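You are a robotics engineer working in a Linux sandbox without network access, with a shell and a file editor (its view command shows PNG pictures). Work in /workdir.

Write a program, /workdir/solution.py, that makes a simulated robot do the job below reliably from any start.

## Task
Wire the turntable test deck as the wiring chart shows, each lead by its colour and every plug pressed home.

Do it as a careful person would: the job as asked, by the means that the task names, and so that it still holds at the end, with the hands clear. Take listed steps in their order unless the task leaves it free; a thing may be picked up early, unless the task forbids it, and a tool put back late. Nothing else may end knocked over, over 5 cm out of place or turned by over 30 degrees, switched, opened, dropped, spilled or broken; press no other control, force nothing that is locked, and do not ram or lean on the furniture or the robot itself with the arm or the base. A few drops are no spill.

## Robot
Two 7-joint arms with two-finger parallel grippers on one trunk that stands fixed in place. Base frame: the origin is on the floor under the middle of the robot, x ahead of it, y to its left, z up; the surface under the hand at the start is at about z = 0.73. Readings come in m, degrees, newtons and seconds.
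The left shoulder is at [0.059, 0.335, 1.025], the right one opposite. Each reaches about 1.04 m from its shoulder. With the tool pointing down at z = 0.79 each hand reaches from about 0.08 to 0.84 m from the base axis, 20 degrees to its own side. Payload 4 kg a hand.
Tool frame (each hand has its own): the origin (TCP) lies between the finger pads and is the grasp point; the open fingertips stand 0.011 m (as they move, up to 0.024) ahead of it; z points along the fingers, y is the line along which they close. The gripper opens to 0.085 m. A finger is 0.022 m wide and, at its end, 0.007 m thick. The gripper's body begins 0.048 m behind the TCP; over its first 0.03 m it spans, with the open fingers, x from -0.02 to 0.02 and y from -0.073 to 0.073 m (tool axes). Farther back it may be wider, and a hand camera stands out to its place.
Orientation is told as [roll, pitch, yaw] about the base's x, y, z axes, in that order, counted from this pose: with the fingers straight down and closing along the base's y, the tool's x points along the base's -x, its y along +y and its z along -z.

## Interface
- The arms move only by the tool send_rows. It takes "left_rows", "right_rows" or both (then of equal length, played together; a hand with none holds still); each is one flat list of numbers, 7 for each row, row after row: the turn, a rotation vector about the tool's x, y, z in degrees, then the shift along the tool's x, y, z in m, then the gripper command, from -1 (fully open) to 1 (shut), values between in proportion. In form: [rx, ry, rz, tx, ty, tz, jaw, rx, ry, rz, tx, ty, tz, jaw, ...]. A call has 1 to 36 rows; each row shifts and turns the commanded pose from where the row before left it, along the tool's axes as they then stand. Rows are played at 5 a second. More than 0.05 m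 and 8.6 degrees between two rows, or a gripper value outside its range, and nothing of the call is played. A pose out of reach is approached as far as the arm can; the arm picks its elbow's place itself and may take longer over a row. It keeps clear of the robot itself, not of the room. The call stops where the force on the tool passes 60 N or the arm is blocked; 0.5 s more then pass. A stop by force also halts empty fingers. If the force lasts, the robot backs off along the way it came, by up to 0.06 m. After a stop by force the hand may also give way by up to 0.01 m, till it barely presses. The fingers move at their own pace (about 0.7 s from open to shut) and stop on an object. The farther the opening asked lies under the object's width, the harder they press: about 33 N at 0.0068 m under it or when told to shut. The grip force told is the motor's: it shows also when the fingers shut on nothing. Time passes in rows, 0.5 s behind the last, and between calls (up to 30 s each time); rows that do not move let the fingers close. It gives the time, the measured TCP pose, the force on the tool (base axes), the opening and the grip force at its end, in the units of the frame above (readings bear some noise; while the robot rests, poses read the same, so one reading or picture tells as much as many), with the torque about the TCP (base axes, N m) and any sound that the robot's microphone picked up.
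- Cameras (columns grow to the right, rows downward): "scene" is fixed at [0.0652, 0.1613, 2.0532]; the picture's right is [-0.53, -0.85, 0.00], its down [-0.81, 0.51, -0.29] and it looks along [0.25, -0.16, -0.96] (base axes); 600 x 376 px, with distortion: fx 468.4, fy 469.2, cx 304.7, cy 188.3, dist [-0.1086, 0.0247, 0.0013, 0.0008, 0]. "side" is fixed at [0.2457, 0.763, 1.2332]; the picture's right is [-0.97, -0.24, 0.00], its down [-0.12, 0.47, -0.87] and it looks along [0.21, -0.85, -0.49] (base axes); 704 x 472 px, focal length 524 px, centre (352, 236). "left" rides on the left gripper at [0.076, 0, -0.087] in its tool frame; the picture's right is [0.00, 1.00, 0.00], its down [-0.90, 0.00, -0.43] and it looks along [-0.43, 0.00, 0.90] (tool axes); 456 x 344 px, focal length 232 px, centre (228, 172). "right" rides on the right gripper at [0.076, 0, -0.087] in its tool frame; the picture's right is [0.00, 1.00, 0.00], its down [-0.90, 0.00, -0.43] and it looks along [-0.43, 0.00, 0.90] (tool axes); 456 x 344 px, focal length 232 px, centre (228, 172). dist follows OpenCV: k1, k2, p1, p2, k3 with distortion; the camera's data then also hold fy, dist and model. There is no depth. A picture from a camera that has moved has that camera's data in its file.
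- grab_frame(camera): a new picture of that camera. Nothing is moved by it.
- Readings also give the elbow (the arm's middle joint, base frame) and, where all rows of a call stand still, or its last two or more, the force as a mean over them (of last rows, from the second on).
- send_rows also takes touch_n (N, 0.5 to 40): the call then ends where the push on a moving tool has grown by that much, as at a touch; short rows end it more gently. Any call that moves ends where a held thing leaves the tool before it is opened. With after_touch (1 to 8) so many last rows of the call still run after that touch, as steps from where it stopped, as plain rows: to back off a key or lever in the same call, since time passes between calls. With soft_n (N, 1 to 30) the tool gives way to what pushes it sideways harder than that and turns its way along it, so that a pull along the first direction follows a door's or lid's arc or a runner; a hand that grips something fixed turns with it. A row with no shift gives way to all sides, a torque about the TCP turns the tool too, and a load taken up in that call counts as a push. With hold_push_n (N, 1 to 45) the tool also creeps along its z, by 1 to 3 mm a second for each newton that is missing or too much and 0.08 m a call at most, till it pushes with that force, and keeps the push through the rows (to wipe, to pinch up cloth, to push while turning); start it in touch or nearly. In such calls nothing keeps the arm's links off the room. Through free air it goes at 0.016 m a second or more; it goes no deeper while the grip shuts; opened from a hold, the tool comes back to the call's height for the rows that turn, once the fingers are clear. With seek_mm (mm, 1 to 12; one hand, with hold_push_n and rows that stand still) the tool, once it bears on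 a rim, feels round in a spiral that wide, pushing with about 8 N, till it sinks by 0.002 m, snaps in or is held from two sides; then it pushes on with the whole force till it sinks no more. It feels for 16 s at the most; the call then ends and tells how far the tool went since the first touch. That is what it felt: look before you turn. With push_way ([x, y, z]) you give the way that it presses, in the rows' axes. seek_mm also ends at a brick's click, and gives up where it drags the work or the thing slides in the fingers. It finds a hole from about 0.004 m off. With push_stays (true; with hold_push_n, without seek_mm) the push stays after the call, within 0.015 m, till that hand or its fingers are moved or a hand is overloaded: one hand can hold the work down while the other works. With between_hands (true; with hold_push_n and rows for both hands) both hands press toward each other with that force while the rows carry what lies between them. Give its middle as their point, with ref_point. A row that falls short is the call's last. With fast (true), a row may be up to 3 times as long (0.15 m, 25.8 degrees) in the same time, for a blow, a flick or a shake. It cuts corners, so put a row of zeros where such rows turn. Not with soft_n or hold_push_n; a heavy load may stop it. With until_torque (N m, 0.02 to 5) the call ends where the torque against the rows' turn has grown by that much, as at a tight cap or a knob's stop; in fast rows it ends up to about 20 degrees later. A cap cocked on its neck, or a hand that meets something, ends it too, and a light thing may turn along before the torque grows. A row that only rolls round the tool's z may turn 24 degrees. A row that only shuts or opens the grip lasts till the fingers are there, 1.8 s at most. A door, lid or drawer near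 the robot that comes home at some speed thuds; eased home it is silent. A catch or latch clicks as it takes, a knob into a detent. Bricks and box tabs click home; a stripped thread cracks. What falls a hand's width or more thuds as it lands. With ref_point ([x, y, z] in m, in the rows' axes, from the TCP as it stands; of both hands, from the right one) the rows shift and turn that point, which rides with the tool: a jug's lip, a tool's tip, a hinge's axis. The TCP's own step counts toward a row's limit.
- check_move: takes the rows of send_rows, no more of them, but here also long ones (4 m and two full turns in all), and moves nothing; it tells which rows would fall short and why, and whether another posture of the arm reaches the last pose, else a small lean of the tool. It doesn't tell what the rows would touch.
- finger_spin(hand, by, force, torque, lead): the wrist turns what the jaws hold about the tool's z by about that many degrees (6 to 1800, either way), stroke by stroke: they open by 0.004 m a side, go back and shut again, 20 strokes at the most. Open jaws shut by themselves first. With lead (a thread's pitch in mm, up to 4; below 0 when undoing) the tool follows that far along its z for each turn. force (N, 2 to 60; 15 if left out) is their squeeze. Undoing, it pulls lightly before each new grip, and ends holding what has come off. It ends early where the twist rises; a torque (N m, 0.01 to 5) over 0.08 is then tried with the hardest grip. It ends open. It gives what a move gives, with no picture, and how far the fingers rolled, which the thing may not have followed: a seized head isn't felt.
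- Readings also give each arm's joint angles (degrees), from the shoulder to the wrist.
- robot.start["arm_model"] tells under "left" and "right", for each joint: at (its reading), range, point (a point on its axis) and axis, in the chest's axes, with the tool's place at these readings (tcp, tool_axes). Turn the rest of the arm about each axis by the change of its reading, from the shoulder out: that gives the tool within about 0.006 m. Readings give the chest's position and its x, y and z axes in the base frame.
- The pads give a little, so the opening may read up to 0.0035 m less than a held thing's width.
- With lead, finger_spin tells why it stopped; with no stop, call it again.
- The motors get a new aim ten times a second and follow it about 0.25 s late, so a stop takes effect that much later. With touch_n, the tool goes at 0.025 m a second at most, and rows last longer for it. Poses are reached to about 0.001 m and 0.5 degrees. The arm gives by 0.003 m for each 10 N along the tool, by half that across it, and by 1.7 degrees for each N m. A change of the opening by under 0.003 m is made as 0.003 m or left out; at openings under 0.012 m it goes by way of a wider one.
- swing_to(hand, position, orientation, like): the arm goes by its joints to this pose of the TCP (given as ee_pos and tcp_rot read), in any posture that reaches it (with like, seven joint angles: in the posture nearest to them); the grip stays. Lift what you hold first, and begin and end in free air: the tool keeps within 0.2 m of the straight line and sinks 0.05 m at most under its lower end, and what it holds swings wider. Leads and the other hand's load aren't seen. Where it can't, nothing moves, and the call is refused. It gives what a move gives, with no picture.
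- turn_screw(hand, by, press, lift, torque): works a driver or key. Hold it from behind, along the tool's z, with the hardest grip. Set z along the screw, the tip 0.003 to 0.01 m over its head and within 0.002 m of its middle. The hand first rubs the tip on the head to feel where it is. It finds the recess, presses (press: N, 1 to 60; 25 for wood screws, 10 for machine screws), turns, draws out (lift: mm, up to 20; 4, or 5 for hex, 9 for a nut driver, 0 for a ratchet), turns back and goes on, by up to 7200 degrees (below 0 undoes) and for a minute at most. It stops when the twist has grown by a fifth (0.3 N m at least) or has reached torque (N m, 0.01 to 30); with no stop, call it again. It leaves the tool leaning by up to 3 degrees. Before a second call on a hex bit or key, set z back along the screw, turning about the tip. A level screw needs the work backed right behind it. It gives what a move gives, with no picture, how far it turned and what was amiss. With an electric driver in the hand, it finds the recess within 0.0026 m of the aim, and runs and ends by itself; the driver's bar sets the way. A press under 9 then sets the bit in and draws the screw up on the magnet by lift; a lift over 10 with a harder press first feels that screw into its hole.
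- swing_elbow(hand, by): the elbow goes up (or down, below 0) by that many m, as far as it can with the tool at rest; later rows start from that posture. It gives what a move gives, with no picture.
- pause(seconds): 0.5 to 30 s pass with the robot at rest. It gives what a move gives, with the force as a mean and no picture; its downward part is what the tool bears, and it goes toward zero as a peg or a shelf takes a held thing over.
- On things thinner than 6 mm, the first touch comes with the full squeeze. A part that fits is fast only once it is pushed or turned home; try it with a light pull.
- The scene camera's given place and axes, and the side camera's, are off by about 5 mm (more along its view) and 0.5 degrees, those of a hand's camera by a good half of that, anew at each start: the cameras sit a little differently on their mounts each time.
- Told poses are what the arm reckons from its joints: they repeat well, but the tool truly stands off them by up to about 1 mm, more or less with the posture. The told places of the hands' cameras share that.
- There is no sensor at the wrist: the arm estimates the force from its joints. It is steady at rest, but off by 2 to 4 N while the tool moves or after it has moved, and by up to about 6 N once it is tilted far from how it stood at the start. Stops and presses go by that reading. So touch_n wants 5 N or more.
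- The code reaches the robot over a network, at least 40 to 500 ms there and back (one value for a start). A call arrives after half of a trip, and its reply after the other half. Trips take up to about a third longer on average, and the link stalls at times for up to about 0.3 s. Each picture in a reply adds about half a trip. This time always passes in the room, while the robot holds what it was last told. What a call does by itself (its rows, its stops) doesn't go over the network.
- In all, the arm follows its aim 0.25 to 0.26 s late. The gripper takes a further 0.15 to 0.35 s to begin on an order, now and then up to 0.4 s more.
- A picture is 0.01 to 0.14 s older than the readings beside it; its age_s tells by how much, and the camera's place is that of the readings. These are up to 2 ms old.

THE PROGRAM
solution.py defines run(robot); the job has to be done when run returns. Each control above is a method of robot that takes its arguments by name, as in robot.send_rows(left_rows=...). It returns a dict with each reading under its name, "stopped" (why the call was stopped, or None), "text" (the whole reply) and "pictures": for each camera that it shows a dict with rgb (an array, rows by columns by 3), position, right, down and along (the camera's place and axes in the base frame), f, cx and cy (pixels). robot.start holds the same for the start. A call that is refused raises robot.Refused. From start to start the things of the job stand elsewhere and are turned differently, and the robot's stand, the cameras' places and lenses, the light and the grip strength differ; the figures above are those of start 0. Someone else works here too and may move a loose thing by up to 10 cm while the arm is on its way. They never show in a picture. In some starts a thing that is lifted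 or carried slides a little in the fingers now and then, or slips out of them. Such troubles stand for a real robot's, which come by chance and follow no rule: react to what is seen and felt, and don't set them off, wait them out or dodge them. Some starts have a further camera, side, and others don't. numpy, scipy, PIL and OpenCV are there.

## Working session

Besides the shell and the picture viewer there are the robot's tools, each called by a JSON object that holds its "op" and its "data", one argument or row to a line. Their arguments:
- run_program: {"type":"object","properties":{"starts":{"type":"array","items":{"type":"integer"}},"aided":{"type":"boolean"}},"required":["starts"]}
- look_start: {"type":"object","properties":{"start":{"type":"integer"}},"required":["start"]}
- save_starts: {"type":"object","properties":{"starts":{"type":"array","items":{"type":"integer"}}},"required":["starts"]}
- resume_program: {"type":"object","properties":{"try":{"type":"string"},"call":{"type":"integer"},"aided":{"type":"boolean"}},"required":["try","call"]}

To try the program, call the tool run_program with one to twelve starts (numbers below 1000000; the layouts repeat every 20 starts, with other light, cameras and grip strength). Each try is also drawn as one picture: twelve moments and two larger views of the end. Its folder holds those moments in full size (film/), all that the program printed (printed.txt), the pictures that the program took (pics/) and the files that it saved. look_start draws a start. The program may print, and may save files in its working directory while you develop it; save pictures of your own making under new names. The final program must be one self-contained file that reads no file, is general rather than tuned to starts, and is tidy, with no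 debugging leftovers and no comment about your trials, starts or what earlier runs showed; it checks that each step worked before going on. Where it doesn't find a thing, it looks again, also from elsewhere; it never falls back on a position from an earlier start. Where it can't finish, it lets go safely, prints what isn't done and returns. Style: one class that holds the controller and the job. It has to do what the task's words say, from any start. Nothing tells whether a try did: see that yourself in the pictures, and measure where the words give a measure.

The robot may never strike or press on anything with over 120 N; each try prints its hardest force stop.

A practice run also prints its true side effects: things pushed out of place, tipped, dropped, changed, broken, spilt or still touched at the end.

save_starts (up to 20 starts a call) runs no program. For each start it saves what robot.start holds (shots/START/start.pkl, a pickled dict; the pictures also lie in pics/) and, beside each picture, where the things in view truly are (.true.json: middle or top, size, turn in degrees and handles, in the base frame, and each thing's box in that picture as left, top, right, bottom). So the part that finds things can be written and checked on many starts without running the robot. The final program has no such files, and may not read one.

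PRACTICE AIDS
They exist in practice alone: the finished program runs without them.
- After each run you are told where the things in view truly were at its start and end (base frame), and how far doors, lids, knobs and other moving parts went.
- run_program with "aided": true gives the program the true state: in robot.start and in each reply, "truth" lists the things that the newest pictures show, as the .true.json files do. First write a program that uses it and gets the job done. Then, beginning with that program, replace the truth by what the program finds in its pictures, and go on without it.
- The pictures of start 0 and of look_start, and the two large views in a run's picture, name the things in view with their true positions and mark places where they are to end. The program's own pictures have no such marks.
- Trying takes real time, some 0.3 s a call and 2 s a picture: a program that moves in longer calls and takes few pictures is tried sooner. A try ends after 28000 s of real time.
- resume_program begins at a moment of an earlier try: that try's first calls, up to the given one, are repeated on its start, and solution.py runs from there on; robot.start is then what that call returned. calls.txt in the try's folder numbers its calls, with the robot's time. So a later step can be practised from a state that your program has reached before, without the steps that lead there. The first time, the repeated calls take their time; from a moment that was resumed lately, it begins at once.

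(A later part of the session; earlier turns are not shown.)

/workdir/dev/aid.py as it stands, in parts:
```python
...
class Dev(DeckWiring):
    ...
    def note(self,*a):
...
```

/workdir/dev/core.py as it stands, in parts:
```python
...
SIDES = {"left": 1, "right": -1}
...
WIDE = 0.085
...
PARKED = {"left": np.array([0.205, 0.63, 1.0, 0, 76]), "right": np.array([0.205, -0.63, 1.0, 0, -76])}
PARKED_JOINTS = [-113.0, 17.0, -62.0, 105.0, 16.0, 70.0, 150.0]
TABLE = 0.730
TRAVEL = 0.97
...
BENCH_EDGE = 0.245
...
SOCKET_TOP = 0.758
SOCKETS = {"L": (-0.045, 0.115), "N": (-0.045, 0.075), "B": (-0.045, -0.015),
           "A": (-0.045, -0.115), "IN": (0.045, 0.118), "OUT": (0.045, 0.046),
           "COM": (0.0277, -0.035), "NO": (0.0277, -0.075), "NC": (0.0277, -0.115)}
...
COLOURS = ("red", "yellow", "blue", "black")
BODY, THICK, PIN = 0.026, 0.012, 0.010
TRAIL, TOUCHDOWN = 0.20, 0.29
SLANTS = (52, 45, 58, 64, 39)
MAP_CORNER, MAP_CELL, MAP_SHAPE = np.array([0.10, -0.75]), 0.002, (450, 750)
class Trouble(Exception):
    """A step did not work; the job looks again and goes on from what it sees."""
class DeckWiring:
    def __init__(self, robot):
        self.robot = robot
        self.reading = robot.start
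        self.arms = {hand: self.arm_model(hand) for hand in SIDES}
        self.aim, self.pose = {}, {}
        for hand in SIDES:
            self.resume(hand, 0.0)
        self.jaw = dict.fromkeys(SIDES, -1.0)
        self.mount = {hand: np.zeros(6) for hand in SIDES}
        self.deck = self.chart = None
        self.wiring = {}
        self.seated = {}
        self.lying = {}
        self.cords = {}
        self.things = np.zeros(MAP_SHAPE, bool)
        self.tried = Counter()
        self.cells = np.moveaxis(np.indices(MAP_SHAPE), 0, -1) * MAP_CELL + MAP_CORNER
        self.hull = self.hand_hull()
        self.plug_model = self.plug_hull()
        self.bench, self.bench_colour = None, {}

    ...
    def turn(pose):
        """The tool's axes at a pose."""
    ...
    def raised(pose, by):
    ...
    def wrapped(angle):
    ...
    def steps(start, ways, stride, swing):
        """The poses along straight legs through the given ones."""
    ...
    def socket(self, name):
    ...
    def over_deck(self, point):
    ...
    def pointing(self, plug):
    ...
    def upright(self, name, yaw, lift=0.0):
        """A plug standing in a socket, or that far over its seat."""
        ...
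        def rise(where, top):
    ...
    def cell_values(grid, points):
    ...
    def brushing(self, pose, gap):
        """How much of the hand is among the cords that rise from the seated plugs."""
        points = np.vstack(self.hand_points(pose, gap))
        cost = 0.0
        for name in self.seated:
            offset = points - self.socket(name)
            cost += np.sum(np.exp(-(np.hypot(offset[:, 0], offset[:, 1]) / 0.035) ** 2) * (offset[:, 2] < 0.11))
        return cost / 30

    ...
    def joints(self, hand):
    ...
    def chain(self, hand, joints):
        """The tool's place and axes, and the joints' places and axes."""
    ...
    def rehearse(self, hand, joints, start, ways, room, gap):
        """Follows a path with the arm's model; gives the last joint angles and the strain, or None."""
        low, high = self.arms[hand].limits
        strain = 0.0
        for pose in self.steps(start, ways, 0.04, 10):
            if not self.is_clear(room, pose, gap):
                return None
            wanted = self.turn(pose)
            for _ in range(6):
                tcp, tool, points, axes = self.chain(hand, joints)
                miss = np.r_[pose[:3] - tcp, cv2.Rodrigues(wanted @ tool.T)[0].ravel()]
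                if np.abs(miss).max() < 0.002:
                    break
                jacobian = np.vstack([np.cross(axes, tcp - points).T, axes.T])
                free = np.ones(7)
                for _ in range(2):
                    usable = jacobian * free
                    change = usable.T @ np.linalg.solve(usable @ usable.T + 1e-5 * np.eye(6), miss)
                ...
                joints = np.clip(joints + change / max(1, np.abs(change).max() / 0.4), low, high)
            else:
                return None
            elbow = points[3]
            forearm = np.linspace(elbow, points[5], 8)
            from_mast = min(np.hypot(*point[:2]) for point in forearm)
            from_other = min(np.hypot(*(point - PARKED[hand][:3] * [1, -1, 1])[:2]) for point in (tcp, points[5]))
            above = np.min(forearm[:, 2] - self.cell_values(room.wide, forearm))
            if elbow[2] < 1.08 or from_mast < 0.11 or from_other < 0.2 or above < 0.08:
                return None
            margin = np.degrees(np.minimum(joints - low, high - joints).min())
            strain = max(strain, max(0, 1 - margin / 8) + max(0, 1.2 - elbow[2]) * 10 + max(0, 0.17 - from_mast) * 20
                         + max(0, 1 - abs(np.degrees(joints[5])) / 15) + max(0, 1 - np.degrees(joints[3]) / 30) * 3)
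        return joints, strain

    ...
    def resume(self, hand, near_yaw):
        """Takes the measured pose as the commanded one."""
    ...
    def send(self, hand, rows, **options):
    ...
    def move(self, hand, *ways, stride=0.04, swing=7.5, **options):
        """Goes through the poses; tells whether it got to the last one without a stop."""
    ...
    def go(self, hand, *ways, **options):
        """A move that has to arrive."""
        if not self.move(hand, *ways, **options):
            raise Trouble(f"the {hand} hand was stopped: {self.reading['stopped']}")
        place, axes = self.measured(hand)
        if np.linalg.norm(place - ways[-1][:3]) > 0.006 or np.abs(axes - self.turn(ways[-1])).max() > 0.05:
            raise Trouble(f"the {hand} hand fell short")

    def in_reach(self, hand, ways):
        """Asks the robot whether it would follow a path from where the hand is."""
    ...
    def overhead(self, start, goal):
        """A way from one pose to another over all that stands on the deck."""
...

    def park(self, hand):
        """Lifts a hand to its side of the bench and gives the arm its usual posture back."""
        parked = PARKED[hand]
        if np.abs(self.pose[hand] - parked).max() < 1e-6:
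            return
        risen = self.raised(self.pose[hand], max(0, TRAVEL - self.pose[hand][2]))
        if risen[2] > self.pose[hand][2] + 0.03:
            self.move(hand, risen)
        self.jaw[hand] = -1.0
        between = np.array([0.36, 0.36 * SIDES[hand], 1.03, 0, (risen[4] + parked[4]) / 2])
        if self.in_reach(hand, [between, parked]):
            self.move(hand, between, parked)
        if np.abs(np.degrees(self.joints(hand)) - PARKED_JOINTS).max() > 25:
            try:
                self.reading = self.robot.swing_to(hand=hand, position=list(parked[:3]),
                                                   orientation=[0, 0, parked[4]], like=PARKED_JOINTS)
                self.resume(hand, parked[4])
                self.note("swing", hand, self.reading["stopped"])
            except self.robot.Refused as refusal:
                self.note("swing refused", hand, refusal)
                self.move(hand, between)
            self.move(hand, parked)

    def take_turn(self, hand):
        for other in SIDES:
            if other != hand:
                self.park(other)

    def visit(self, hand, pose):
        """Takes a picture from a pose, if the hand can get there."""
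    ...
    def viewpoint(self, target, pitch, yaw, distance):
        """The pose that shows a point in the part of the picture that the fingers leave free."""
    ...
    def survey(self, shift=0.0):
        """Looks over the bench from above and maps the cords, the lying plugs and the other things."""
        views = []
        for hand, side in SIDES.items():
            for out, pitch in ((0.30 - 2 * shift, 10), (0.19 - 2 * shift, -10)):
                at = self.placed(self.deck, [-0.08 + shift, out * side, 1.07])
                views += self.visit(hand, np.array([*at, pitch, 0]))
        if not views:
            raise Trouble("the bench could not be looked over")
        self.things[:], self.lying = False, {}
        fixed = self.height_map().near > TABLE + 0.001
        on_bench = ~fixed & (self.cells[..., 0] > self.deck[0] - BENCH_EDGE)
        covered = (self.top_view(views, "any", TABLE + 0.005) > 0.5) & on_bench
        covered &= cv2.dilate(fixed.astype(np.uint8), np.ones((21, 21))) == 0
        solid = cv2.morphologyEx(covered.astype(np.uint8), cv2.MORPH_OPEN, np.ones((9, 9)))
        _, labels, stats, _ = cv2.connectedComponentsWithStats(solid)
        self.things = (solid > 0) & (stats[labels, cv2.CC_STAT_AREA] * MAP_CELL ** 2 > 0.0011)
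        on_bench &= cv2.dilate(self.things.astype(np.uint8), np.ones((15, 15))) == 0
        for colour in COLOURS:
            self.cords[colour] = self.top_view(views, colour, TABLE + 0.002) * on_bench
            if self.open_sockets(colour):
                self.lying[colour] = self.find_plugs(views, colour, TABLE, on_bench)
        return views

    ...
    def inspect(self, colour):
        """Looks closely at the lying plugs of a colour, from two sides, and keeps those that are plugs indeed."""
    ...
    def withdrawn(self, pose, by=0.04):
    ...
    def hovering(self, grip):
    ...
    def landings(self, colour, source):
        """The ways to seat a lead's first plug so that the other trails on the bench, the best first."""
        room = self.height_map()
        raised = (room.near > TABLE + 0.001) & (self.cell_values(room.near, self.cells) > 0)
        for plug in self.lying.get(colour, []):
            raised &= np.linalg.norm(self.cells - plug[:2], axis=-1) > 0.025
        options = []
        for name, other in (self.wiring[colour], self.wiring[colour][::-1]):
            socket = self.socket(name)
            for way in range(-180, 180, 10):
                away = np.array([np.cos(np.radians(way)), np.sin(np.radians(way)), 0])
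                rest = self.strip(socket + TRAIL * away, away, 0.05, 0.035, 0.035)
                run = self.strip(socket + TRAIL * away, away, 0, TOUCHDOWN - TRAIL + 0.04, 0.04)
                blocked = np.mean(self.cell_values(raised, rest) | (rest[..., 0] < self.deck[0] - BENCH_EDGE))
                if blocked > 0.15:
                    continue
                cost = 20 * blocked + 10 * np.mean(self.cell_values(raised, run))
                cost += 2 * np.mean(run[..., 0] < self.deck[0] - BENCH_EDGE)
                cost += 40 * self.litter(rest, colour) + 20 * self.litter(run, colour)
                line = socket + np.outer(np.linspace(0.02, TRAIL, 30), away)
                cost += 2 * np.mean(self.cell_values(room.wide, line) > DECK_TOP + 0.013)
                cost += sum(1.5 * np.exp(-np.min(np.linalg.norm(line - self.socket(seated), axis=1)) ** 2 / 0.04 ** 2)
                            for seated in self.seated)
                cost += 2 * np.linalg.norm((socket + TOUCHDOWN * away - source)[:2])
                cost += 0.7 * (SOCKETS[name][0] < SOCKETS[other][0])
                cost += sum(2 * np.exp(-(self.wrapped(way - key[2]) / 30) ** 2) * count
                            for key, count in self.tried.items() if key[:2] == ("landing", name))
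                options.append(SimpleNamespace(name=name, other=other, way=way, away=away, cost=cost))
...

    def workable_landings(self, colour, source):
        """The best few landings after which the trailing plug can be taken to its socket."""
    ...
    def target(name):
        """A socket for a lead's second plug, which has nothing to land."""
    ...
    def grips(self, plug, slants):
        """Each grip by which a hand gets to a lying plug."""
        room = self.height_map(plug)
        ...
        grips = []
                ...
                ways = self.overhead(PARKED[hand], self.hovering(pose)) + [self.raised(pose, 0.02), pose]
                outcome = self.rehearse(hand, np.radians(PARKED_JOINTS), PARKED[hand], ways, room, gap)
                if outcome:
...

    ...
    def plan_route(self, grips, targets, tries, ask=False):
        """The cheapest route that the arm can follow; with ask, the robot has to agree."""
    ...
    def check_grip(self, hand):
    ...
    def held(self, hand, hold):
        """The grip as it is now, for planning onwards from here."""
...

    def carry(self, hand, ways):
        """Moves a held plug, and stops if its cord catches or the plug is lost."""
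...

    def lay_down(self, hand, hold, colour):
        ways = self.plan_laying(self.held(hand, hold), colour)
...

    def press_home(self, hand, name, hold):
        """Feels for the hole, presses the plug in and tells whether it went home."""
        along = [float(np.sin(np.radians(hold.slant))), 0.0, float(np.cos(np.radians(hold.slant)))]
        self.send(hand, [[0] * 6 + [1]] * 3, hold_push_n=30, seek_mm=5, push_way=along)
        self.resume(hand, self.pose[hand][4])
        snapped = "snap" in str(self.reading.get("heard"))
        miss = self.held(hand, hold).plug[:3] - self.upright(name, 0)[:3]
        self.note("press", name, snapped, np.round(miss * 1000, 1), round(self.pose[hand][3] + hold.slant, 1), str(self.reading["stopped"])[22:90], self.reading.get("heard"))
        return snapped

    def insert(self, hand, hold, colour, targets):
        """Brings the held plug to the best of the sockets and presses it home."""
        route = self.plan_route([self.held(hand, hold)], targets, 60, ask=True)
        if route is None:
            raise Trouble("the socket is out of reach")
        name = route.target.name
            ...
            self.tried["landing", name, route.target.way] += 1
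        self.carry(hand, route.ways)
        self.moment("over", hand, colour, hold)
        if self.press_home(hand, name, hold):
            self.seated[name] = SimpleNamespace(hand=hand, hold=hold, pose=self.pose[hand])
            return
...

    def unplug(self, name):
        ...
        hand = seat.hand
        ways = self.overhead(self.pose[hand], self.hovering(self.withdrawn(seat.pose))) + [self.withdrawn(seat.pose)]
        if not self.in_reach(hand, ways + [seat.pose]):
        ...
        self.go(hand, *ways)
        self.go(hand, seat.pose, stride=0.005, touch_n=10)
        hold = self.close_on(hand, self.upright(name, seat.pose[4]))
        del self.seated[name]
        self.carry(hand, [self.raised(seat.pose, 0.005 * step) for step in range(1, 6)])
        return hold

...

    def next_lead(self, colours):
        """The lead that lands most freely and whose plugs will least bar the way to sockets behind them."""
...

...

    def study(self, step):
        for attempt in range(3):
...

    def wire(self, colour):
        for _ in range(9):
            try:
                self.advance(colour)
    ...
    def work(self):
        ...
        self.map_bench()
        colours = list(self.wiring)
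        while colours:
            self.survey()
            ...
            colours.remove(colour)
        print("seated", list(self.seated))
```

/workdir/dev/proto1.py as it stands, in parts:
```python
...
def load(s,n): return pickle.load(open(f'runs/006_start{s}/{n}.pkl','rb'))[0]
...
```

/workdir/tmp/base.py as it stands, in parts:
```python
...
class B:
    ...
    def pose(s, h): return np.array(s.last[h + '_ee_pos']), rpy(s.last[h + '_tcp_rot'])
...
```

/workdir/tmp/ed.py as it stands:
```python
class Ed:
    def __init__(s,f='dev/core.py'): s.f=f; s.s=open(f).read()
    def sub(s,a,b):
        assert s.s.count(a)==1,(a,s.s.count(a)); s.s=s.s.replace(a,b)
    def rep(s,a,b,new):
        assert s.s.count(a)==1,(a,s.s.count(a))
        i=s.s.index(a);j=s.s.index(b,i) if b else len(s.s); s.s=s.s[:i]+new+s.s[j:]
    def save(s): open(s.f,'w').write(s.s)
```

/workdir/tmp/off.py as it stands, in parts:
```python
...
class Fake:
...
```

```bash
cd /workdir; python - <<'E'
import sys;sys.path.insert(0,'tmp')
from ed import Ed
e=Ed()
e.rep('''            for aside, pitch, distance in ((0.06''','''            for guess in group:''','''            for pitch, yaw, distance in ((12, 0, 0.24), (-25, 0, 0.22), (-22, 90, 0.23), (-8, 45, 0.28), (0, 0, 0.33)):
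                if len(views) < 3:
                    views += self.visit(hand, self.viewpoint(middle, pitch, yaw * SIDES[hand], distance))
''')
e.sub("TRAIL, TOUCHDOWN = 0.18, 0.29","TRAIL, TOUCHDOWN = 0.20, 0.29")
e.save()
E
cat > tmp/sim.py <<'E'
from off import *
from core import *
import time
np.set_printoptions(suppress=True,precision=3,linewidth=200)
DeckWiring.note=lambda s,*a: None
def world(s):
    w=DeckWiring(Fake(s))
    T={}
    for f in glob.glob(f'shots/{s}/pics/*.true.json'):
        for t in json.load(open(f))['things']: T[t['name'],tuple(t['centre'])]=t
    T=list(T.values());g=lambda n:[t for t in T if t['name']==n]
    tray=g('scrap tray')[0]['centre'];w.deck=np.array([tray[0]+.03,tray[1]-.525,0])
    t=g('wiring chart')[0];yaw=np.radians(t['yaw']+90)
    w.chart=np.array([t['centre'][0]-0.0965*np.cos(yaw),t['centre'][1]-0.0965*np.sin(yaw),yaw])
    w.wiring={'red':('OUT','COM'),'yellow':('A','NO'),'blue':('N','B'),'black':('L','IN')}
    L=w.cells-w.deck[:2]
    w.things=((abs(L[...,0]+.03)<.1)&(abs(L[...,1]-.525)<.08))|((abs(L[...,0]+.13)<.035)&(abs(L[...,1]+.44)<.015))|((abs(L[...,0]+.13)<.05)&(abs(L[...,1]+.575)<.09))
    for c in COLOURS:
        w.lying[c]=[]
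        for t in g(c+' plug'):
            p=np.array([*t['centre'],0,t['yaw']+90.]);p[:3]-=.005*w.pointing(p);w.lying[c].append(p)
        m=np.zeros(MAP_SHAPE,'f4');P=(np.array(g(c+' lead')[0]['corners'])[:,:2]-MAP_CORNER)/MAP_CELL
        cv2.polylines(m,[np.rint(P[:,::-1]).astype('i4')],False,1,1)
        for p in w.lying[c]:
            Q=(np.array([p[:2]+k*w.pointing(p)[:2] for k in(-.012,.012)])-MAP_CORNER)/MAP_CELL
            cv2.polylines(m,[np.rint(Q[:,::-1]).astype('i4')],False,1,5)
        w.cords[c]=m
    return w
def D(r): return f"{r.target.name}{'' if r.target.way is None else '@%d'%r.target.way} {r.grip.hand[0]}{r.grip.hold.slant} y{r.yaw} {r.cost:.1f}"
if __name__=='__main__':
  rng=np.random.default_rng(0)
  for s in map(int,sys.argv[1:]):
    w=world(s);cols=list(w.wiring);out=[];t0=time.time()
    while cols:
        c=w.next_lead(cols);cols.remove(c);plugs=w.lying[c]
        tg=w.workable_landings(c,plugs[0][:3]);G=[g for p in plugs for g in w.grips(p,SLANTS)]
        r=w.plan_route(G,tg,150)
        w.lying[c]=[];w.cords[c]*=0
        if not r:
            out.append(f'{c} NONE(g{len(G)},t{len(tg)})')
            for n in w.wiring[c]: w.seated[n]=None
            continue
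        w.seated[r.target.name]=None
        a=np.radians(r.target.way+rng.normal()*6)
        p=np.array([*(w.socket(r.target.name)[:2]+.21*np.array([np.cos(a),np.sin(a)])),.7365,0,r.target.way+180+rng.normal()*20])
        r2=w.plan_route(w.grips(p,SLANTS),[w.target(r.target.other)],150)
        w.seated[r.target.other]=None
        out.append(D(r)+' > '+(D(r2) if r2 else 'NONE'))
    print(s,' | '.join(out),round(time.time()-t0),flush=True)
E
export OMP_NUM_THREADS=1 OPENBLAS_NUM_THREADS=1; (python tmp/sim.py 0 1 2 3 4 5 6 7 8 9 > tmp/s1.txt &  python tmp/sim.py 10 11 12 13 14 15 16 17 18 19 > tmp/s2.txt; wait); cat tmp/s1.txt tmp/s2.txt
```

```text
0 OUT@120 l52 y30 3.8 > COM r58 y0 1.3 | L@-120 r45 y-45 4.6 > IN l52 y255 2.1 | B@-80 r52 y-30 5.7 > N l52 y30 7.4 | A@130 l58 y45 7.5 > NO r45 y-255 5.9 8
1 IN@-170 r52 y-255 4.5 > L r58 y-15 0.5 | OUT@120 l39 y60 7.1 > COM r58 y0 2.6 | B@-80 r52 y-30 5.6 > N l45 y30 7.9 | A@120 l45 y30 7.2 > NO r39 y-240 10.3 8Traceback (most recent call last):
  File "/workdir/tmp/sim.py", line 33, in <module>
    w=world(s);cols=list(w.wiring);out=[];t0=time.time()
  File "/workdir/tmp/sim.py", line 12, in world
    tray=g('scrap tray')[0]['centre'];w.deck=np.array([tray[0]+.03,tray[1]-.525,0])
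         ~~~~~~~~~~~~~~~^^^
IndexError: list index out of range
Traceback (most recent call last):
  File "/workdir/tmp/sim.py", line 33, in <module>
    w=world(s);cols=list(w.wiring);out=[];t0=time.time()
  File "/workdir/tmp/sim.py", line 12, in world
    tray=g('scrap tray')[0]['centre'];w.deck=np.array([tray[0]+.03,tray[1]-.525,0])
         ~~~~~~~~~~~~~~~^^^
IndexError: list index out of range
```

```bash
cd /workdir; python - <<'E'
import sys;sys.path.insert(0,'tmp')
from ed import Ed
e=Ed('tmp/sim.py')
e.sub("    tray=g('scrap tray')[0]['centre'];w.deck=np.array([tray[0]+.03,tray[1]-.525,0])\n","""    for n,o in (('scrap tray',(.03,-.525)),('display lens',(.13,.44)),('circuit board',(.13,.575)),('backing plate',(-.055,.545))):
        if g(n): w.deck=np.array([*(np.array(g(n)[0]['centre'][:2])+o),0])
    assert w.deck is not None,[t['name'] for t in T]
""")
e.sub("    for c in COLOURS:\n        w.lying[c]=[]\n","""    if os.path.exists(f'runs/006_start{s}'):
        T=list({(t['name'],tuple(t['centre'])):t for t in T+sum([pickle.load(open(f'runs/006_start{s}/{h}_survey.pkl','rb'))[2] for h in SIDES],[])}.values())
    for c in COLOURS:
        w.lying[c]=[]
""")
e.sub("import time","import time,os")
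e.sub("P=(np.array(g(c+' lead')[0]['corners'])[:,:2]-MAP_CORNER)/MAP_CELL","P=(np.array(g(c+' lead')[0]['corners'] if g(c+' lead') else [[0,0]]*2)[:,:2]-MAP_CORNER)/MAP_CELL")
e.sub("plugs=w.lying[c]\n","plugs=w.lying[c]\n        if not plugs: out.append(c+' unseen');continue\n")
e.save()
E
export OMP_NUM_THREADS=1 OPENBLAS_NUM_THREADS=1; (python tmp/sim.py 2 3 4 5 6 7 8 9 10 > tmp/s1.txt &  python tmp/sim.py 11 12 13 14 15 16 17 18 19 > tmp/s2.txt; wait); cat tmp/s1.txt tmp/s2.txt
```

```text
2 OUT@60 l52 y0 2.4 > COM r52 y0 1.6 | L@-120 r52 y-45 4.3 > IN l52 y225 2.2 | N@120 r52 y60 7.1 > B l52 y30 1.1 | yellow NONE(g10,t5) 9
3 OUT@90 l52 y30 2.6 > COM r52 y0 1.4 | N@-120 r52 y-75 3.8 > B l45 y30 1.1 | black NONE(g5,t5) | A@-120 l52 y-30 8.8 > NONE 8
4 OUT@90 l52 y30 3.7 > COM l52 y30 1.9 | L@-120 r52 y-30 3.8 > IN l52 y255 2.2 | B@-80 r58 y-15 5.1 > N l58 y30 5.6 | yellow NONE(g8,t5) 7
5 OUT@120 l52 y75 2.2 > COM l58 y0 0.8 | L@-120 r45 y-45 4.0 > IN l45 y240 4.1 | B@-80 r45 y-30 6.9 > N l39 y75 7.9 | yellow NONE(g16,t5) 8
6 OUT@60 l52 y0 2.4 > COM l52 y30 1.7 | IN@40 l52 y0 4.0 > L l58 y285 2.1 | B@-80 r58 y-30 5.6 > N l58 y30 6.3 | yellow NONE(g4,t5) 7
7 OUT@60 l58 y0 2.0 > NONE | N@-120 r45 y-75 3.4 > B l39 y30 4.0 | IN@130 r39 y30 15.9 > L l58 y270 4.5 | yellow NONE(g0,t5) 8
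8 OUT@120 l52 y30 3.1 > COM r52 y0 1.1 | B@-120 r52 y-75 3.0 > NONE | IN@170 l52 y255 8.9 > L l52 y270 3.9 | yellow NONE(g2,t5) 6
9 COM@-120 l58 y-15 5.7 > OUT l45 y-15 1.7 | B@-80 r45 y-45 4.3 > N l52 y0 2.3 | L@120 l52 y225 11.0 > IN l52 y255 2.6 | NO@-150 r58 y-240 10.0 > A r52 y-15 2.1 8
10 OUT@80 l58 y0 3.6 > COM r58 y0 1.4 | L@-120 r45 y-60 4.5 > IN l52 y255 2.0 | B@-80 r58 y-15 5.4 > N l52 y30 6.3 | A@120 l58 y30 9.6 > NO r58 y-270 7.5 6
11 IN@100 r52 y30 4.1 > L r52 y-45 0.7 | OUT@-170 l39 y90 6.4 > COM l52 y15 0.8 | B@-120 r45 y-30 6.4 > NONE | yellow NONE(g6,t5) 8
12 OUT@110 l52 y75 2.5 > COM l52 y0 1.1 | B@-120 r52 y-75 3.4 > N r52 y0 0.7 | IN@140 l58 y240 8.9 > L l52 y270 4.4 | A@120 l39 y90 8.1 > NONE 9
13 L@60 r58 y45 6.6 > IN l52 y255 1.4 | COM@150 l45 y75 7.0 > OUT r52 y15 4.9 | B@-120 r39 y-60 6.2 > NONE | yellow NONE(g12,t5) 10
14 OUT@120 l52 y30 2.9 > COM l58 y0 1.1 | L@-120 r45 y-30 4.6 > IN l52 y270 2.6 | B@-80 r45 y-15 5.9 > N l58 y30 5.7 | A@120 r45 y60 8.9 > NO r52 y-240 6.6 7
15 OUT@70 l58 y0 3.1 > COM r52 y0 1.5 | N@-120 r52 y-60 2.7 > B l52 y30 0.6 | black NONE(g4,t5) | A@120 l39 y60 10.0 > NONE 7
16 L@-120 r45 y-60 3.9 > IN l45 y105 2.1 | NO@-130 l52 y-30 3.8 > A r52 y-30 1.2 | OUT@120 l52 y30 8.8 > NONE | B@-120 r39 y-15 8.0 > NONE 8
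17 L@-120 r52 y-30 3.9 > IN l58 y270 2.3 | OUT@80 l52 y30 7.4 > COM l58 y0 3.4 | B@-80 r52 y-15 4.7 > N l58 y30 5.9 | A@120 l45 y45 7.8 > NO r58 y-255 5.3 7
18 OUT@130 l52 y75 4.1 > COM r45 y0 2.0 | IN@50 l52 y0 4.4 > L l52 y270 1.0 | B@-80 r45 y-45 6.9 > N l39 y75 7.8 | A@-120 l58 y-30 8.0 > NONE 8
19 OUT@60 l52 y15 2.1 > COM l52 y45 1.6 | L@-120 r52 y-45 4.3 > IN l52 y240 2.2 | B@-80 r39 y-15 6.9 > N l58 y30 5.7 | A@120 l45 y195 13.8 > NO r45 y-240 6.7 9
```

```bash
cd /workdir; python - <<'E'
import sys;sys.path.insert(0,'tmp')
from ed import Ed
e=Ed()
e.sub('''                rise(np.hypot(x - SOCKETS[name][0], y - SOCKETS[name][1]) < 0.010, SOCKET_TOP + BODY + 0.025)
''','''                for radius, top in ((0.010, SOCKET_TOP + BODY), (0.005, SOCKET_TOP + BODY + 0.016)):
                    rise(np.hypot(x - SOCKETS[name][0], y - SOCKETS[name][1]) < radius, top)
''')
e.sub("if across <= 110:","if across <= 125:")
e.save()
E
cat > tmp/sim2.py <<'E'
from sim import *
import core,inspect,textwrap,collections
src=textwrap.dedent(inspect.getsource(DeckWiring.rehearse))
src=src.replace("""gap):
            return None""","""gap):
            WHY['hit',leg(pose)]+=1;return None""").replace("""        else:
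            return None""","""        else:
            WHY['ik',leg(pose),tuple(np.nonzero((joints<=low+1e-3)|(joints>=high-1e-3))[0]+1)]+=1;return None""").replace("""above < 0.08:
            return None""","""above < 0.08:
            WHY['elbow' if elbow[2]<1.08 else 'mast' if from_mast<.11 else 'other' if from_other<.2 else 'above',leg(pose)]+=1;return None""").replace("    strain = 0.0\n","    strain = 0.0\n    leg=lambda p:next(i for i in range(len(ways)) if any(np.allclose(p,q) for q in self.steps(start,ways[:i+1],.04,10)))\n")
core.WHY=collections.Counter();exec(src,core.__dict__);DeckWiring.rehearse=core.rehearse
def why():
    r=' '.join(f"{k[0]}{k[1]}{'J'+''.join(map(str,k[2])) if len(k)>2 else ''}:{n}" for k,n in core.WHY.most_common(4));core.WHY.clear();return r
if __name__=='__main__':
  for s in map(int,sys.argv[1:]):
    w=world(s);print('start',s,w.deck[:2])
    for c,first in (('red','OUT'),('black','IN'),('yellow','NO'),('blue','N')):
        plugs=w.lying[c]
        L=[l for l in w.landings(c,plugs[0][:3]) if l.name==first]
        tg=[]
        for l in L:
            if all(abs(w.wrapped(l.way-o.way))>15 for o in tg) and len(tg)<4: tg.append(l)
        why();G=[g for p in plugs for g in w.grips(p,SLANTS)];gw=why()
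        print(' ',c,np.round(plugs[0][[0,1,4]],2),'grips',''.join(g.hand[0] for g in G),gw if len(G)<4 else '')
        for l in tg[:3]:
            r=w.plan_route(G,[l],60);a=why()
            w.seated[first]=None
            p=np.array([*(w.socket(first)+TRAIL*l.away)[:2],.7365,0,l.way+180])
            r2=w.plan_route(w.grips(p,SLANTS),[w.target(l.other)],60);b=why();del w.seated[first]
            print('     ',l.way,round(l.cost,1),D(r) if r else 'NONE '+a,'>',D(r2) if r2 else 'NONE '+b)
        w.lying[c]=[];w.cords[c]*=0
        for n in w.wiring[c]: w.seated[n]=None
E
export OMP_NUM_THREADS=1 OPENBLAS_NUM_THREADS=1; python tmp/sim2.py 2 4 10 11
```

```text
start 2 [0.449 0.04 ]
  red [  0.34   0.35 -26.  ] grips llllllllll 
      60 0.7 OUT@60 l52 y0 1.6 > COM r52 y0 1.6
      -170 1.2 OUT@-170 l52 y240 4.3 > COM l52 y15 0.4
      170 1.4 OUT@170 l45 y90 4.1 > COM l52 y0 0.5
  black [  0.27  -0.08 -11.  ] grips lrlrlrlrrlrlrlrlrr 
      150 0.8 IN@150 l58 y225 5.7 > L l52 y45 1.0
      170 1.2 IN@170 l45 y210 6.1 > L l52 y30 0.6
      100 1.2 IN@100 l45 y15 6.7 > L r45 y-45 2.1
  yellow [ 0.39  0.31 10.  ] grips llllllllll 
      -130 1.4 NO@-130 l52 y-15 12.1 > A r58 y-30 1.3
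      -150 2.0 NO@-150 l39 y195 15.3 > A r58 y-30 1.1
      150 2.4 NO@150 l39 y90 9.1 > A r52 y-30 0.6
  blue [ 0.42 -0.22 23.  ] grips rrlrlrrrr 
      -120 0.6 N@-120 r52 y-210 14.6 > B l45 y0 2.2
      -140 1.9 N@-140 r52 y-210 15.7 > B l45 y0 1.1
      120 2.4 N@120 r52 y60 6.6 > B l52 y0 1.8
start 4 [0.499 0.09 ]
  red [ 0.44  0.45 -3.  ] grips llllllll 
      120 0.2 OUT@120 l52 y30 2.4 > COM l58 y0 2.8
      60 0.6 OUT@60 l58 y0 1.9 > NONE 
      100 0.9 OUT@100 l52 y75 2.8 > COM l52 y15 2.1
  black [  0.34  -0.02 -32.  ] grips lrrlrlrrlrrlrlrr 
      140 0.9 IN@140 l58 y240 5.8 > L l52 y45 1.3
      120 1.0 IN@120 l58 y240 6.5 > NONE ik1J67:5 elbow3:2 ik1J4:1 mast1:1
      100 1.2 IN@100 l52 y15 6.1 > L l52 y285 1.0
  yellow [ 0.33  0.19 -1.  ] grips lrlrlrllrlr 
      -60 1.3 NO@-60 r52 y30 8.2 > A r52 y-255 1.1
      -150 1.6 NO@-150 r52 y-240 8.9 > A l58 y30 0.6
      -80 1.7 NO@-80 r52 y30 8.9 > A l52 y45 0.7
  blue [  0.4   -0.16 -13.  ] grips rrrrrrrrrr 
      -120 0.4 N@-120 r45 y-15 11.7 > B l52 y15 1.7
      -140 1.8 N@-140 r39 y-210 15.2 > B l52 y15 0.8
      120 2.4 N@120 r58 y45 6.3 > B l52 y15 2.2
start 10 [ 0.549 -0.06 ]
  red [ 0.46  0.33 13.  ] grips llllllll 
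      130 0.8 OUT@130 l45 y60 4.1 > COM r58 y0 1.6
      80 1.2 OUT@80 l58 y0 2.9 > COM r52 y0 1.5
      -180 1.3 OUT@-180 l58 y255 5.1 > COM r58 y0 1.3
  black [ 0.35 -0.19 11.  ] grips lrrlrlrrrrlrlrr 
      150 0.9 IN@150 l52 y240 6.2 > L l58 y0 1.2
      130 1.0 IN@130 r52 y15 4.9 > L r58 y-45 1.9
      110 1.1 IN@110 l52 y0 5.6 > L l52 y285 1.7
  yellow [0.54 0.16 5.  ] grips ll ik1J6:6 ik1J46:2
      -130 1.3 NO@-130 l58 y-15 15.5 > A r52 y-15 2.4
      -150 1.9 NONE ik2J6:1 > A r58 y-30 1.2
      150 2.3 NO@150 l58 y30 9.8 > A r58 y-30 0.7
  blue [ 0.47 -0.37 11.  ] grips rrrrrr 
      -120 0.6 N@-120 r52 y0 9.8 > B l52 y0 1.8
      -140 1.9 N@-140 r52 y-15 14.6 > B l52 y0 1.0
      120 2.5 N@120 r52 y60 7.2 > B r52 y0 1.5
start 11 [ 0.449 -0.06 ]
  red [  0.26   0.19 -12.  ] grips lrlrlrlllrlrlrllr 
      -180 1.1 OUT@-180 l52 y255 4.3 > COM l58 y0 0.6
      -160 1.4 OUT@-160 l52 y255 4.4 > COM l52 y15 0.8
      160 1.4 OUT@160 l52 y255 5.0 > COM l58 y0 0.8
  black [ 0.34 -0.24 31.  ] grips lrlrlrrrlrrlrrr 
      150 1.0 IN@150 r39 y30 8.7 > L l58 y30 0.9
      100 1.3 IN@100 r52 y30 7.3 > L r52 y-45 0.8
      170 1.3 IN@170 r39 y-75 6.0 > L l58 y30 0.8
  yellow [  0.43   0.19 -32.  ] grips lrlrlrlrlrlr 
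      -30 1.4 NO@-30 r52 y0 13.3 > NONE 
      -50 1.4 NO@-50 r52 y-285 12.2 > A r52 y-270 1.0
      -70 1.7 NO@-70 r58 y-15 14.9 > A r52 y-270 0.9
  blue [  0.26  -0.28 -12.  ] grips rrrrrrrrrr 
      -120 0.3 N@-120 r52 y0 9.3 > B r52 y0 2.7
      -140 1.7 N@-140 r45 y-210 14.0 > B r52 y0 1.7
      120 2.3 N@120 r45 y-285 9.4 > B l52 y0 1.6
```

```bash
cd /workdir; python - <<'E'
import sys;sys.path.insert(0,'tmp')
from ed import Ed
e=Ed()
e.sub("/ 0.035) ** 2) * (offset[:, 2] < 0.11))\n        return cost / 30","/ 0.025) ** 2) * (offset[:, 2] < 0.10))\n        return cost / 40")
e.sub('''            raise Trouble(f"the {hand} hand fell short")''','''            self.note("short", ways[-1], np.round((place - ways[-1][:3]) * 1000, 1), np.abs(axes - self.turn(ways[-1])).max(), self.reading[f"{hand}_joint angles"], self.reading["text"][:300].replace("\\n", " "))
            raise Trouble(f"the {hand} hand fell short")''')
e.rep("    def park(self","    def take_turn",'''    def swing(self, hand, pose, joints):
        """Goes to a pose in free air by the joints, into the posture nearest to the given one."""
        try:
            self.reading = self.robot.swing_to(hand=hand, position=[float(v) for v in pose[:3]],
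                                               orientation=[0, float(pose[3]), float(self.wrapped(pose[4]))],
                                               like=[float(angle) for angle in np.degrees(joints)])
        except self.robot.Refused as refusal:
            self.note("swing refused", hand, refusal)
            return False
        self.resume(hand, pose[4])
        return not self.reading["stopped"]

    def park(self, hand):
        """Lifts a hand to its side of the bench and gives the arm its usual posture back."""
        parked = PARKED[hand]
        if np.abs(self.pose[hand] - parked).max() < 1e-6:
            return
        if self.pose[hand][2] < TRAVEL - 0.03:
            self.move(hand, self.raised(self.pose[hand], TRAVEL - self.pose[hand][2]))
        self.jaw[hand] = -1.0
        between = np.array([0.36, 0.36 * SIDES[hand], 1.03, 0, (self.pose[hand][4] + parked[4]) / 2])
        if self.in_reach(hand, [between, parked]):
            self.move(hand, between, parked)
        usual = np.radians(PARKED_JOINTS)
        elbow = np.linalg.norm(self.chain(hand, usual)[2][3] - self.reading[f"{hand}_elbow"])
        if elbow > 0.07 or np.abs(self.joints(hand) - usual)[3:].max() > 0.5 or np.abs(self.pose[hand] - parked).max() > 0.01:
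            self.note("swing", hand, round(elbow, 3))
            if not self.swing(hand, parked, usual):
                self.move(hand, between)
                self.swing(hand, parked, usual)
            self.move(hand, parked)
        self.parked[hand] = self.joints(hand)

''')
e.sub("np.radians(PARKED_JOINTS), PARKED[hand], ways","self.parked[hand], PARKED[hand], ways")
e.sub("        self.tried = Counter()\n","        self.tried = Counter()\n        self.parked = dict.fromkeys(SIDES, np.radians(PARKED_JOINTS))\n")
e.sub("on_bench = ~fixed & (self.cells[..., 0] > self.deck[0] - BENCH_EDGE)","on_bench = ~fixed & (self.cells[..., 0] > self.deck[0] - BENCH_EDGE + 0.006)")
e.sub("        on_bench &= cv2.dilate(self.things.astype(np.uint8), np.ones((15, 15))) == 0\n","        on_bench &= cv2.dilate(self.things.astype(np.uint8), np.ones((15, 15))) == 0\n        on_bench &= abs(self.cells[..., 1] - self.deck[1]) < 0.56\n")
e.sub("        raised = (room.near > TABLE + 0.001) & (self.cell_values(room.near, self.cells) > 0)\n","        raised = room.near > TABLE + 0.001\n")
e.sub("                cost += 2 * np.linalg.norm((socket + TOUCHDOWN * away - source)[:2])\n                cost += 0.7 *","""                transit = np.linspace(source, socket + TOUCHDOWN * away, 20)
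                cost += 2 * np.linalg.norm((transit[-1] - source)[:2]) + 4 * np.mean([self.over_deck(at) for at in transit])
                cost += 1.5 *""")
e.rep("    def carry(self","    def lay_down",'''    def carry(self, hand, ways, lifting=0):
        """Moves a held plug and checks the grip; the legs that lift the lead stop where its cord catches."""
        for leg, way in enumerate(ways):
            self.go(hand, way, stride=0.02, swing=6, **({"touch_n": 16} if leg < lifting else {}))
            self.check_grip(hand)

''')
e.rep("    def press_home(self","    def insert(self",'''    def press_home(self, hand, name, hold):
        """Feels for the hole, presses the plug in and tells whether it clicked home."""
        along = [float(np.sin(np.radians(hold.slant))), 0.0, float(np.cos(np.radians(hold.slant)))]
        for rows, options in ((3, {"hold_push_n": 32, "seek_mm": 5}), (12, {"hold_push_n": 45})):
            self.send(hand, [[0] * 6 + [1]] * rows, push_way=along, **options)
            self.resume(hand, self.pose[hand][4])
            miss = self.held(hand, hold).plug[:3] - self.upright(name, 0)[:3]
            self.note("press", name, self.reading.get("heard"), np.round(miss * 1000, 1), round(self.pose[hand][3] + hold.slant, 1), np.round(self.reading[f"{hand}_wrist_force"], 1), str(self.reading["stopped"])[30:70])
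            if "snap" in str(self.reading.get("heard")):
                return True
            if miss[2] > PIN - 0.003 or np.hypot(*miss[:2]) > 0.008:
                break
        return False

''')
e.sub("        self.carry(hand, route.ways)\n","        self.carry(hand, route.ways, 0 if route.target.way is None else 2)\n")
e.sub("SimpleNamespace(hand=hand, hold=hold, pose=self.pose[hand])","SimpleNamespace(hand=hand, pose=self.pose[hand], joints=self.joints(hand))")
e.rep("        ways = self.overhead(self.pose[hand], self.hovering(self.withdrawn(seat.pose)))","        self.go(hand, seat.pose, stride",'''        ways = [self.hovering(self.withdrawn(seat.pose)), self.withdrawn(seat.pose)]
        above = self.raised(ways[0], TRAVEL - ways[0][2])
        if not (self.swing(hand, above, seat.joints) and self.in_reach(hand, ways + [seat.pose])):
            raise Trouble(f"the plug in {name} is out of reach")
        self.jaw[hand] = 1 - 2 * 0.024 / WIDE
        self.go(hand, *ways)
''')
e.sub("        self.carry(hand, [self.raised(seat.pose, 0.005 * step) for step in range(1, 6)])\n","        self.go(hand, self.raised(seat.pose, 0.03), stride=0.003)\n        self.check_grip(hand)\n")
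e.rep("    def next_lead","    def study(self","")
e.rep("        colours = list(self.wiring)\n","        print(\"seated\"",'''        for colour in sorted(COLOURS, key=lambda colour: -sum(SOCKETS[name][0] for name in self.wiring[colour])):
            self.wire(colour)
''')
e.sub("        for _ in range(9):\n","        for _ in range(6):\n")
e.save()
e=Ed('tmp/sim.py')
e.sub("c=w.next_lead(cols);cols.remove(c)","c=sorted(cols,key=['red','black','yellow','blue'].index)[0];cols.remove(c)")
e.save()
E
export OMP_NUM_THREADS=1 OPENBLAS_NUM_THREADS=1; (python tmp/sim.py 0 1 2 3 4 5 6 7 8 9 > tmp/s1.txt &  python tmp/sim.py 10 11 12 13 14 15 16 17 18 19 > tmp/s2.txt; wait); cat tmp/s1.txt tmp/s2.txt; cat dev/core.py dev/aid.py > solution.py
```

```text
0 OUT@120 l52 y30 3.7 > COM r58 y0 1.1 | IN@150 r52 y30 5.1 > L l52 y15 0.9 | NO@150 l52 y45 5.2 > A r58 y-15 0.6 | B@-120 r58 y-60 4.7 > N l45 y30 3.5 12
1 OUT@120 l58 y0 4.4 > COM r52 y0 0.8 | IN@130 r52 y15 3.6 > L l58 y15 1.1 | A@120 l45 y30 5.6 > NONE | B@-70 r52 y-15 4.6 > N l58 y30 2.7 10
2 OUT@60 l52 y0 2.3 > COM r52 y0 1.5 | L@-120 r52 y-45 5.0 > IN l45 y240 3.5 | NO@150 l39 y90 7.8 > A l52 y15 0.6 | N@130 r52 y60 5.9 > B l45 y0 0.9 13
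3 OUT@90 l52 y30 2.5 > COM r52 y0 0.7 | L@-120 r52 y-60 6.2 > IN l45 y0 1.7 | A@-120 l52 y-45 5.4 > NONE | B@-120 r52 y-60 5.3 > N r52 y30 1.8 10
4 OUT@90 l52 y30 3.6 > COM l52 y15 1.9 | L@-120 r52 y-30 4.6 > IN l52 y240 2.0 | NO@-180 l45 y75 6.2 > A l58 y0 0.4 | B@-120 r45 y-60 4.4 > N l45 y30 3.7 12
5 OUT@120 l52 y75 2.1 > COM l58 y0 0.7 | L@-120 r45 y-45 4.6 > IN l52 y255 4.1 | NO@150 r39 y60 6.2 > A r52 y-30 0.3 | B@120 r45 y15 4.8 > N l52 y30 2.5 12
6 OUT@60 l52 y0 2.4 > COM l52 y30 1.8 | IN@90 l52 y15 4.6 > L l52 y270 0.8 | NO@150 r45 y60 7.4 > A l58 y-15 0.7 | B@120 r52 y15 4.9 > NONE 12
7 OUT@60 l58 y0 2.0 > COM r52 y0 0.9 | IN@130 r52 y15 4.2 > L r39 y-60 2.4 | NO@150 r52 y-270 5.7 > A r52 y-45 0.4 | B@-120 r52 y-60 4.8 > N r58 y30 3.4 10
8 OUT@120 l52 y30 3.0 > COM r45 y0 1.2 | IN@120 r52 y30 4.7 > L l52 y30 1.0 | yellow NONE(g4,t5) | B@-120 r45 y-60 4.2 > N r52 y30 1.9 12
9 OUT@-170 l58 y270 5.6 > COM l52 y15 0.2 | IN@140 r45 y15 4.1 > L l52 y30 1.0 | yellow NONE(g13,t5) | B@-120 r45 y-60 4.9 > N r52 y30 2.2 11
10 OUT@80 l58 y0 3.5 > COM r52 y0 1.2 | IN@120 r52 y30 4.6 > L r58 y-45 1.8 | A@120 l58 y30 7.4 > NO r52 y-270 2.8 | B@-120 r58 y-45 4.7 > N l45 y30 2.7 9
11 OUT@90 l52 y0 3.3 > COM r58 y-15 2.0 | IN@120 r52 y15 5.1 > L l52 y30 1.6 | NO@150 l52 y45 6.9 > A r52 y-30 0.9 | B@-120 r45 y-60 4.5 > N r52 y15 2.1 11
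12 OUT@110 l52 y75 2.3 > COM r45 y0 1.5 | L@-120 r45 y-45 6.1 > IN l45 y240 3.5 | NO@150 l39 y90 5.7 > A l52 y15 0.6 | B@-120 r45 y-60 4.6 > N l39 y60 4.4 13
13 OUT@90 l45 y30 3.0 > COM r52 y0 0.7 | IN@-160 r39 y-45 5.1 > L l52 y30 0.6 | NO@150 l39 y75 8.0 > A r52 y-30 0.4 | B@-120 r45 y-75 3.9 > N r52 y30 1.8 11
14 OUT@120 l52 y30 2.8 > COM l58 y0 1.7 | IN@150 r52 y30 4.8 > L l52 y30 0.9 | NO@150 r45 y45 5.8 > A r58 y-30 0.6 | B@-120 r58 y-60 4.5 > N l45 y30 3.6 11
15 OUT@70 l58 y0 3.0 > NONE | IN@-170 r58 y-45 7.3 > L l52 y15 0.4 | yellow NONE(g16,t5) | B@-120 r52 y-60 4.0 > N r58 y30 2.1 9
16 OUT@-180 l52 y240 4.0 > COM l52 y30 0.3 | IN@-170 r45 y-45 4.7 > L l52 y30 0.3 | NO@150 l45 y60 5.9 > A r52 y-45 0.4 | B@-120 r52 y-60 5.0 > NONE 12
17 OUT@90 l52 y30 4.3 > COM l52 y0 2.3 | L@-120 r52 y-30 4.6 > IN l52 y0 1.8 | A@120 l52 y45 6.0 > NO r52 y-255 2.2 | B@-120 r52 y-30 4.0 > N r58 y30 2.2 11
18 OUT@130 l52 y75 4.0 > COM l58 y0 0.7 | IN@80 l52 y15 4.7 > L l52 y270 1.2 | NO@150 l45 y60 5.9 > A r52 y-30 0.7 | B@-120 r52 y-60 4.5 > N r52 y30 1.9 13
19 OUT@60 l52 y15 2.0 > COM r52 y-15 1.2 | IN@60 l52 y15 3.6 > L l58 y270 1.4 | yellow NONE(g12,t5) | B@-120 r45 y-60 4.8 > N r58 y30 2.1 13
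```

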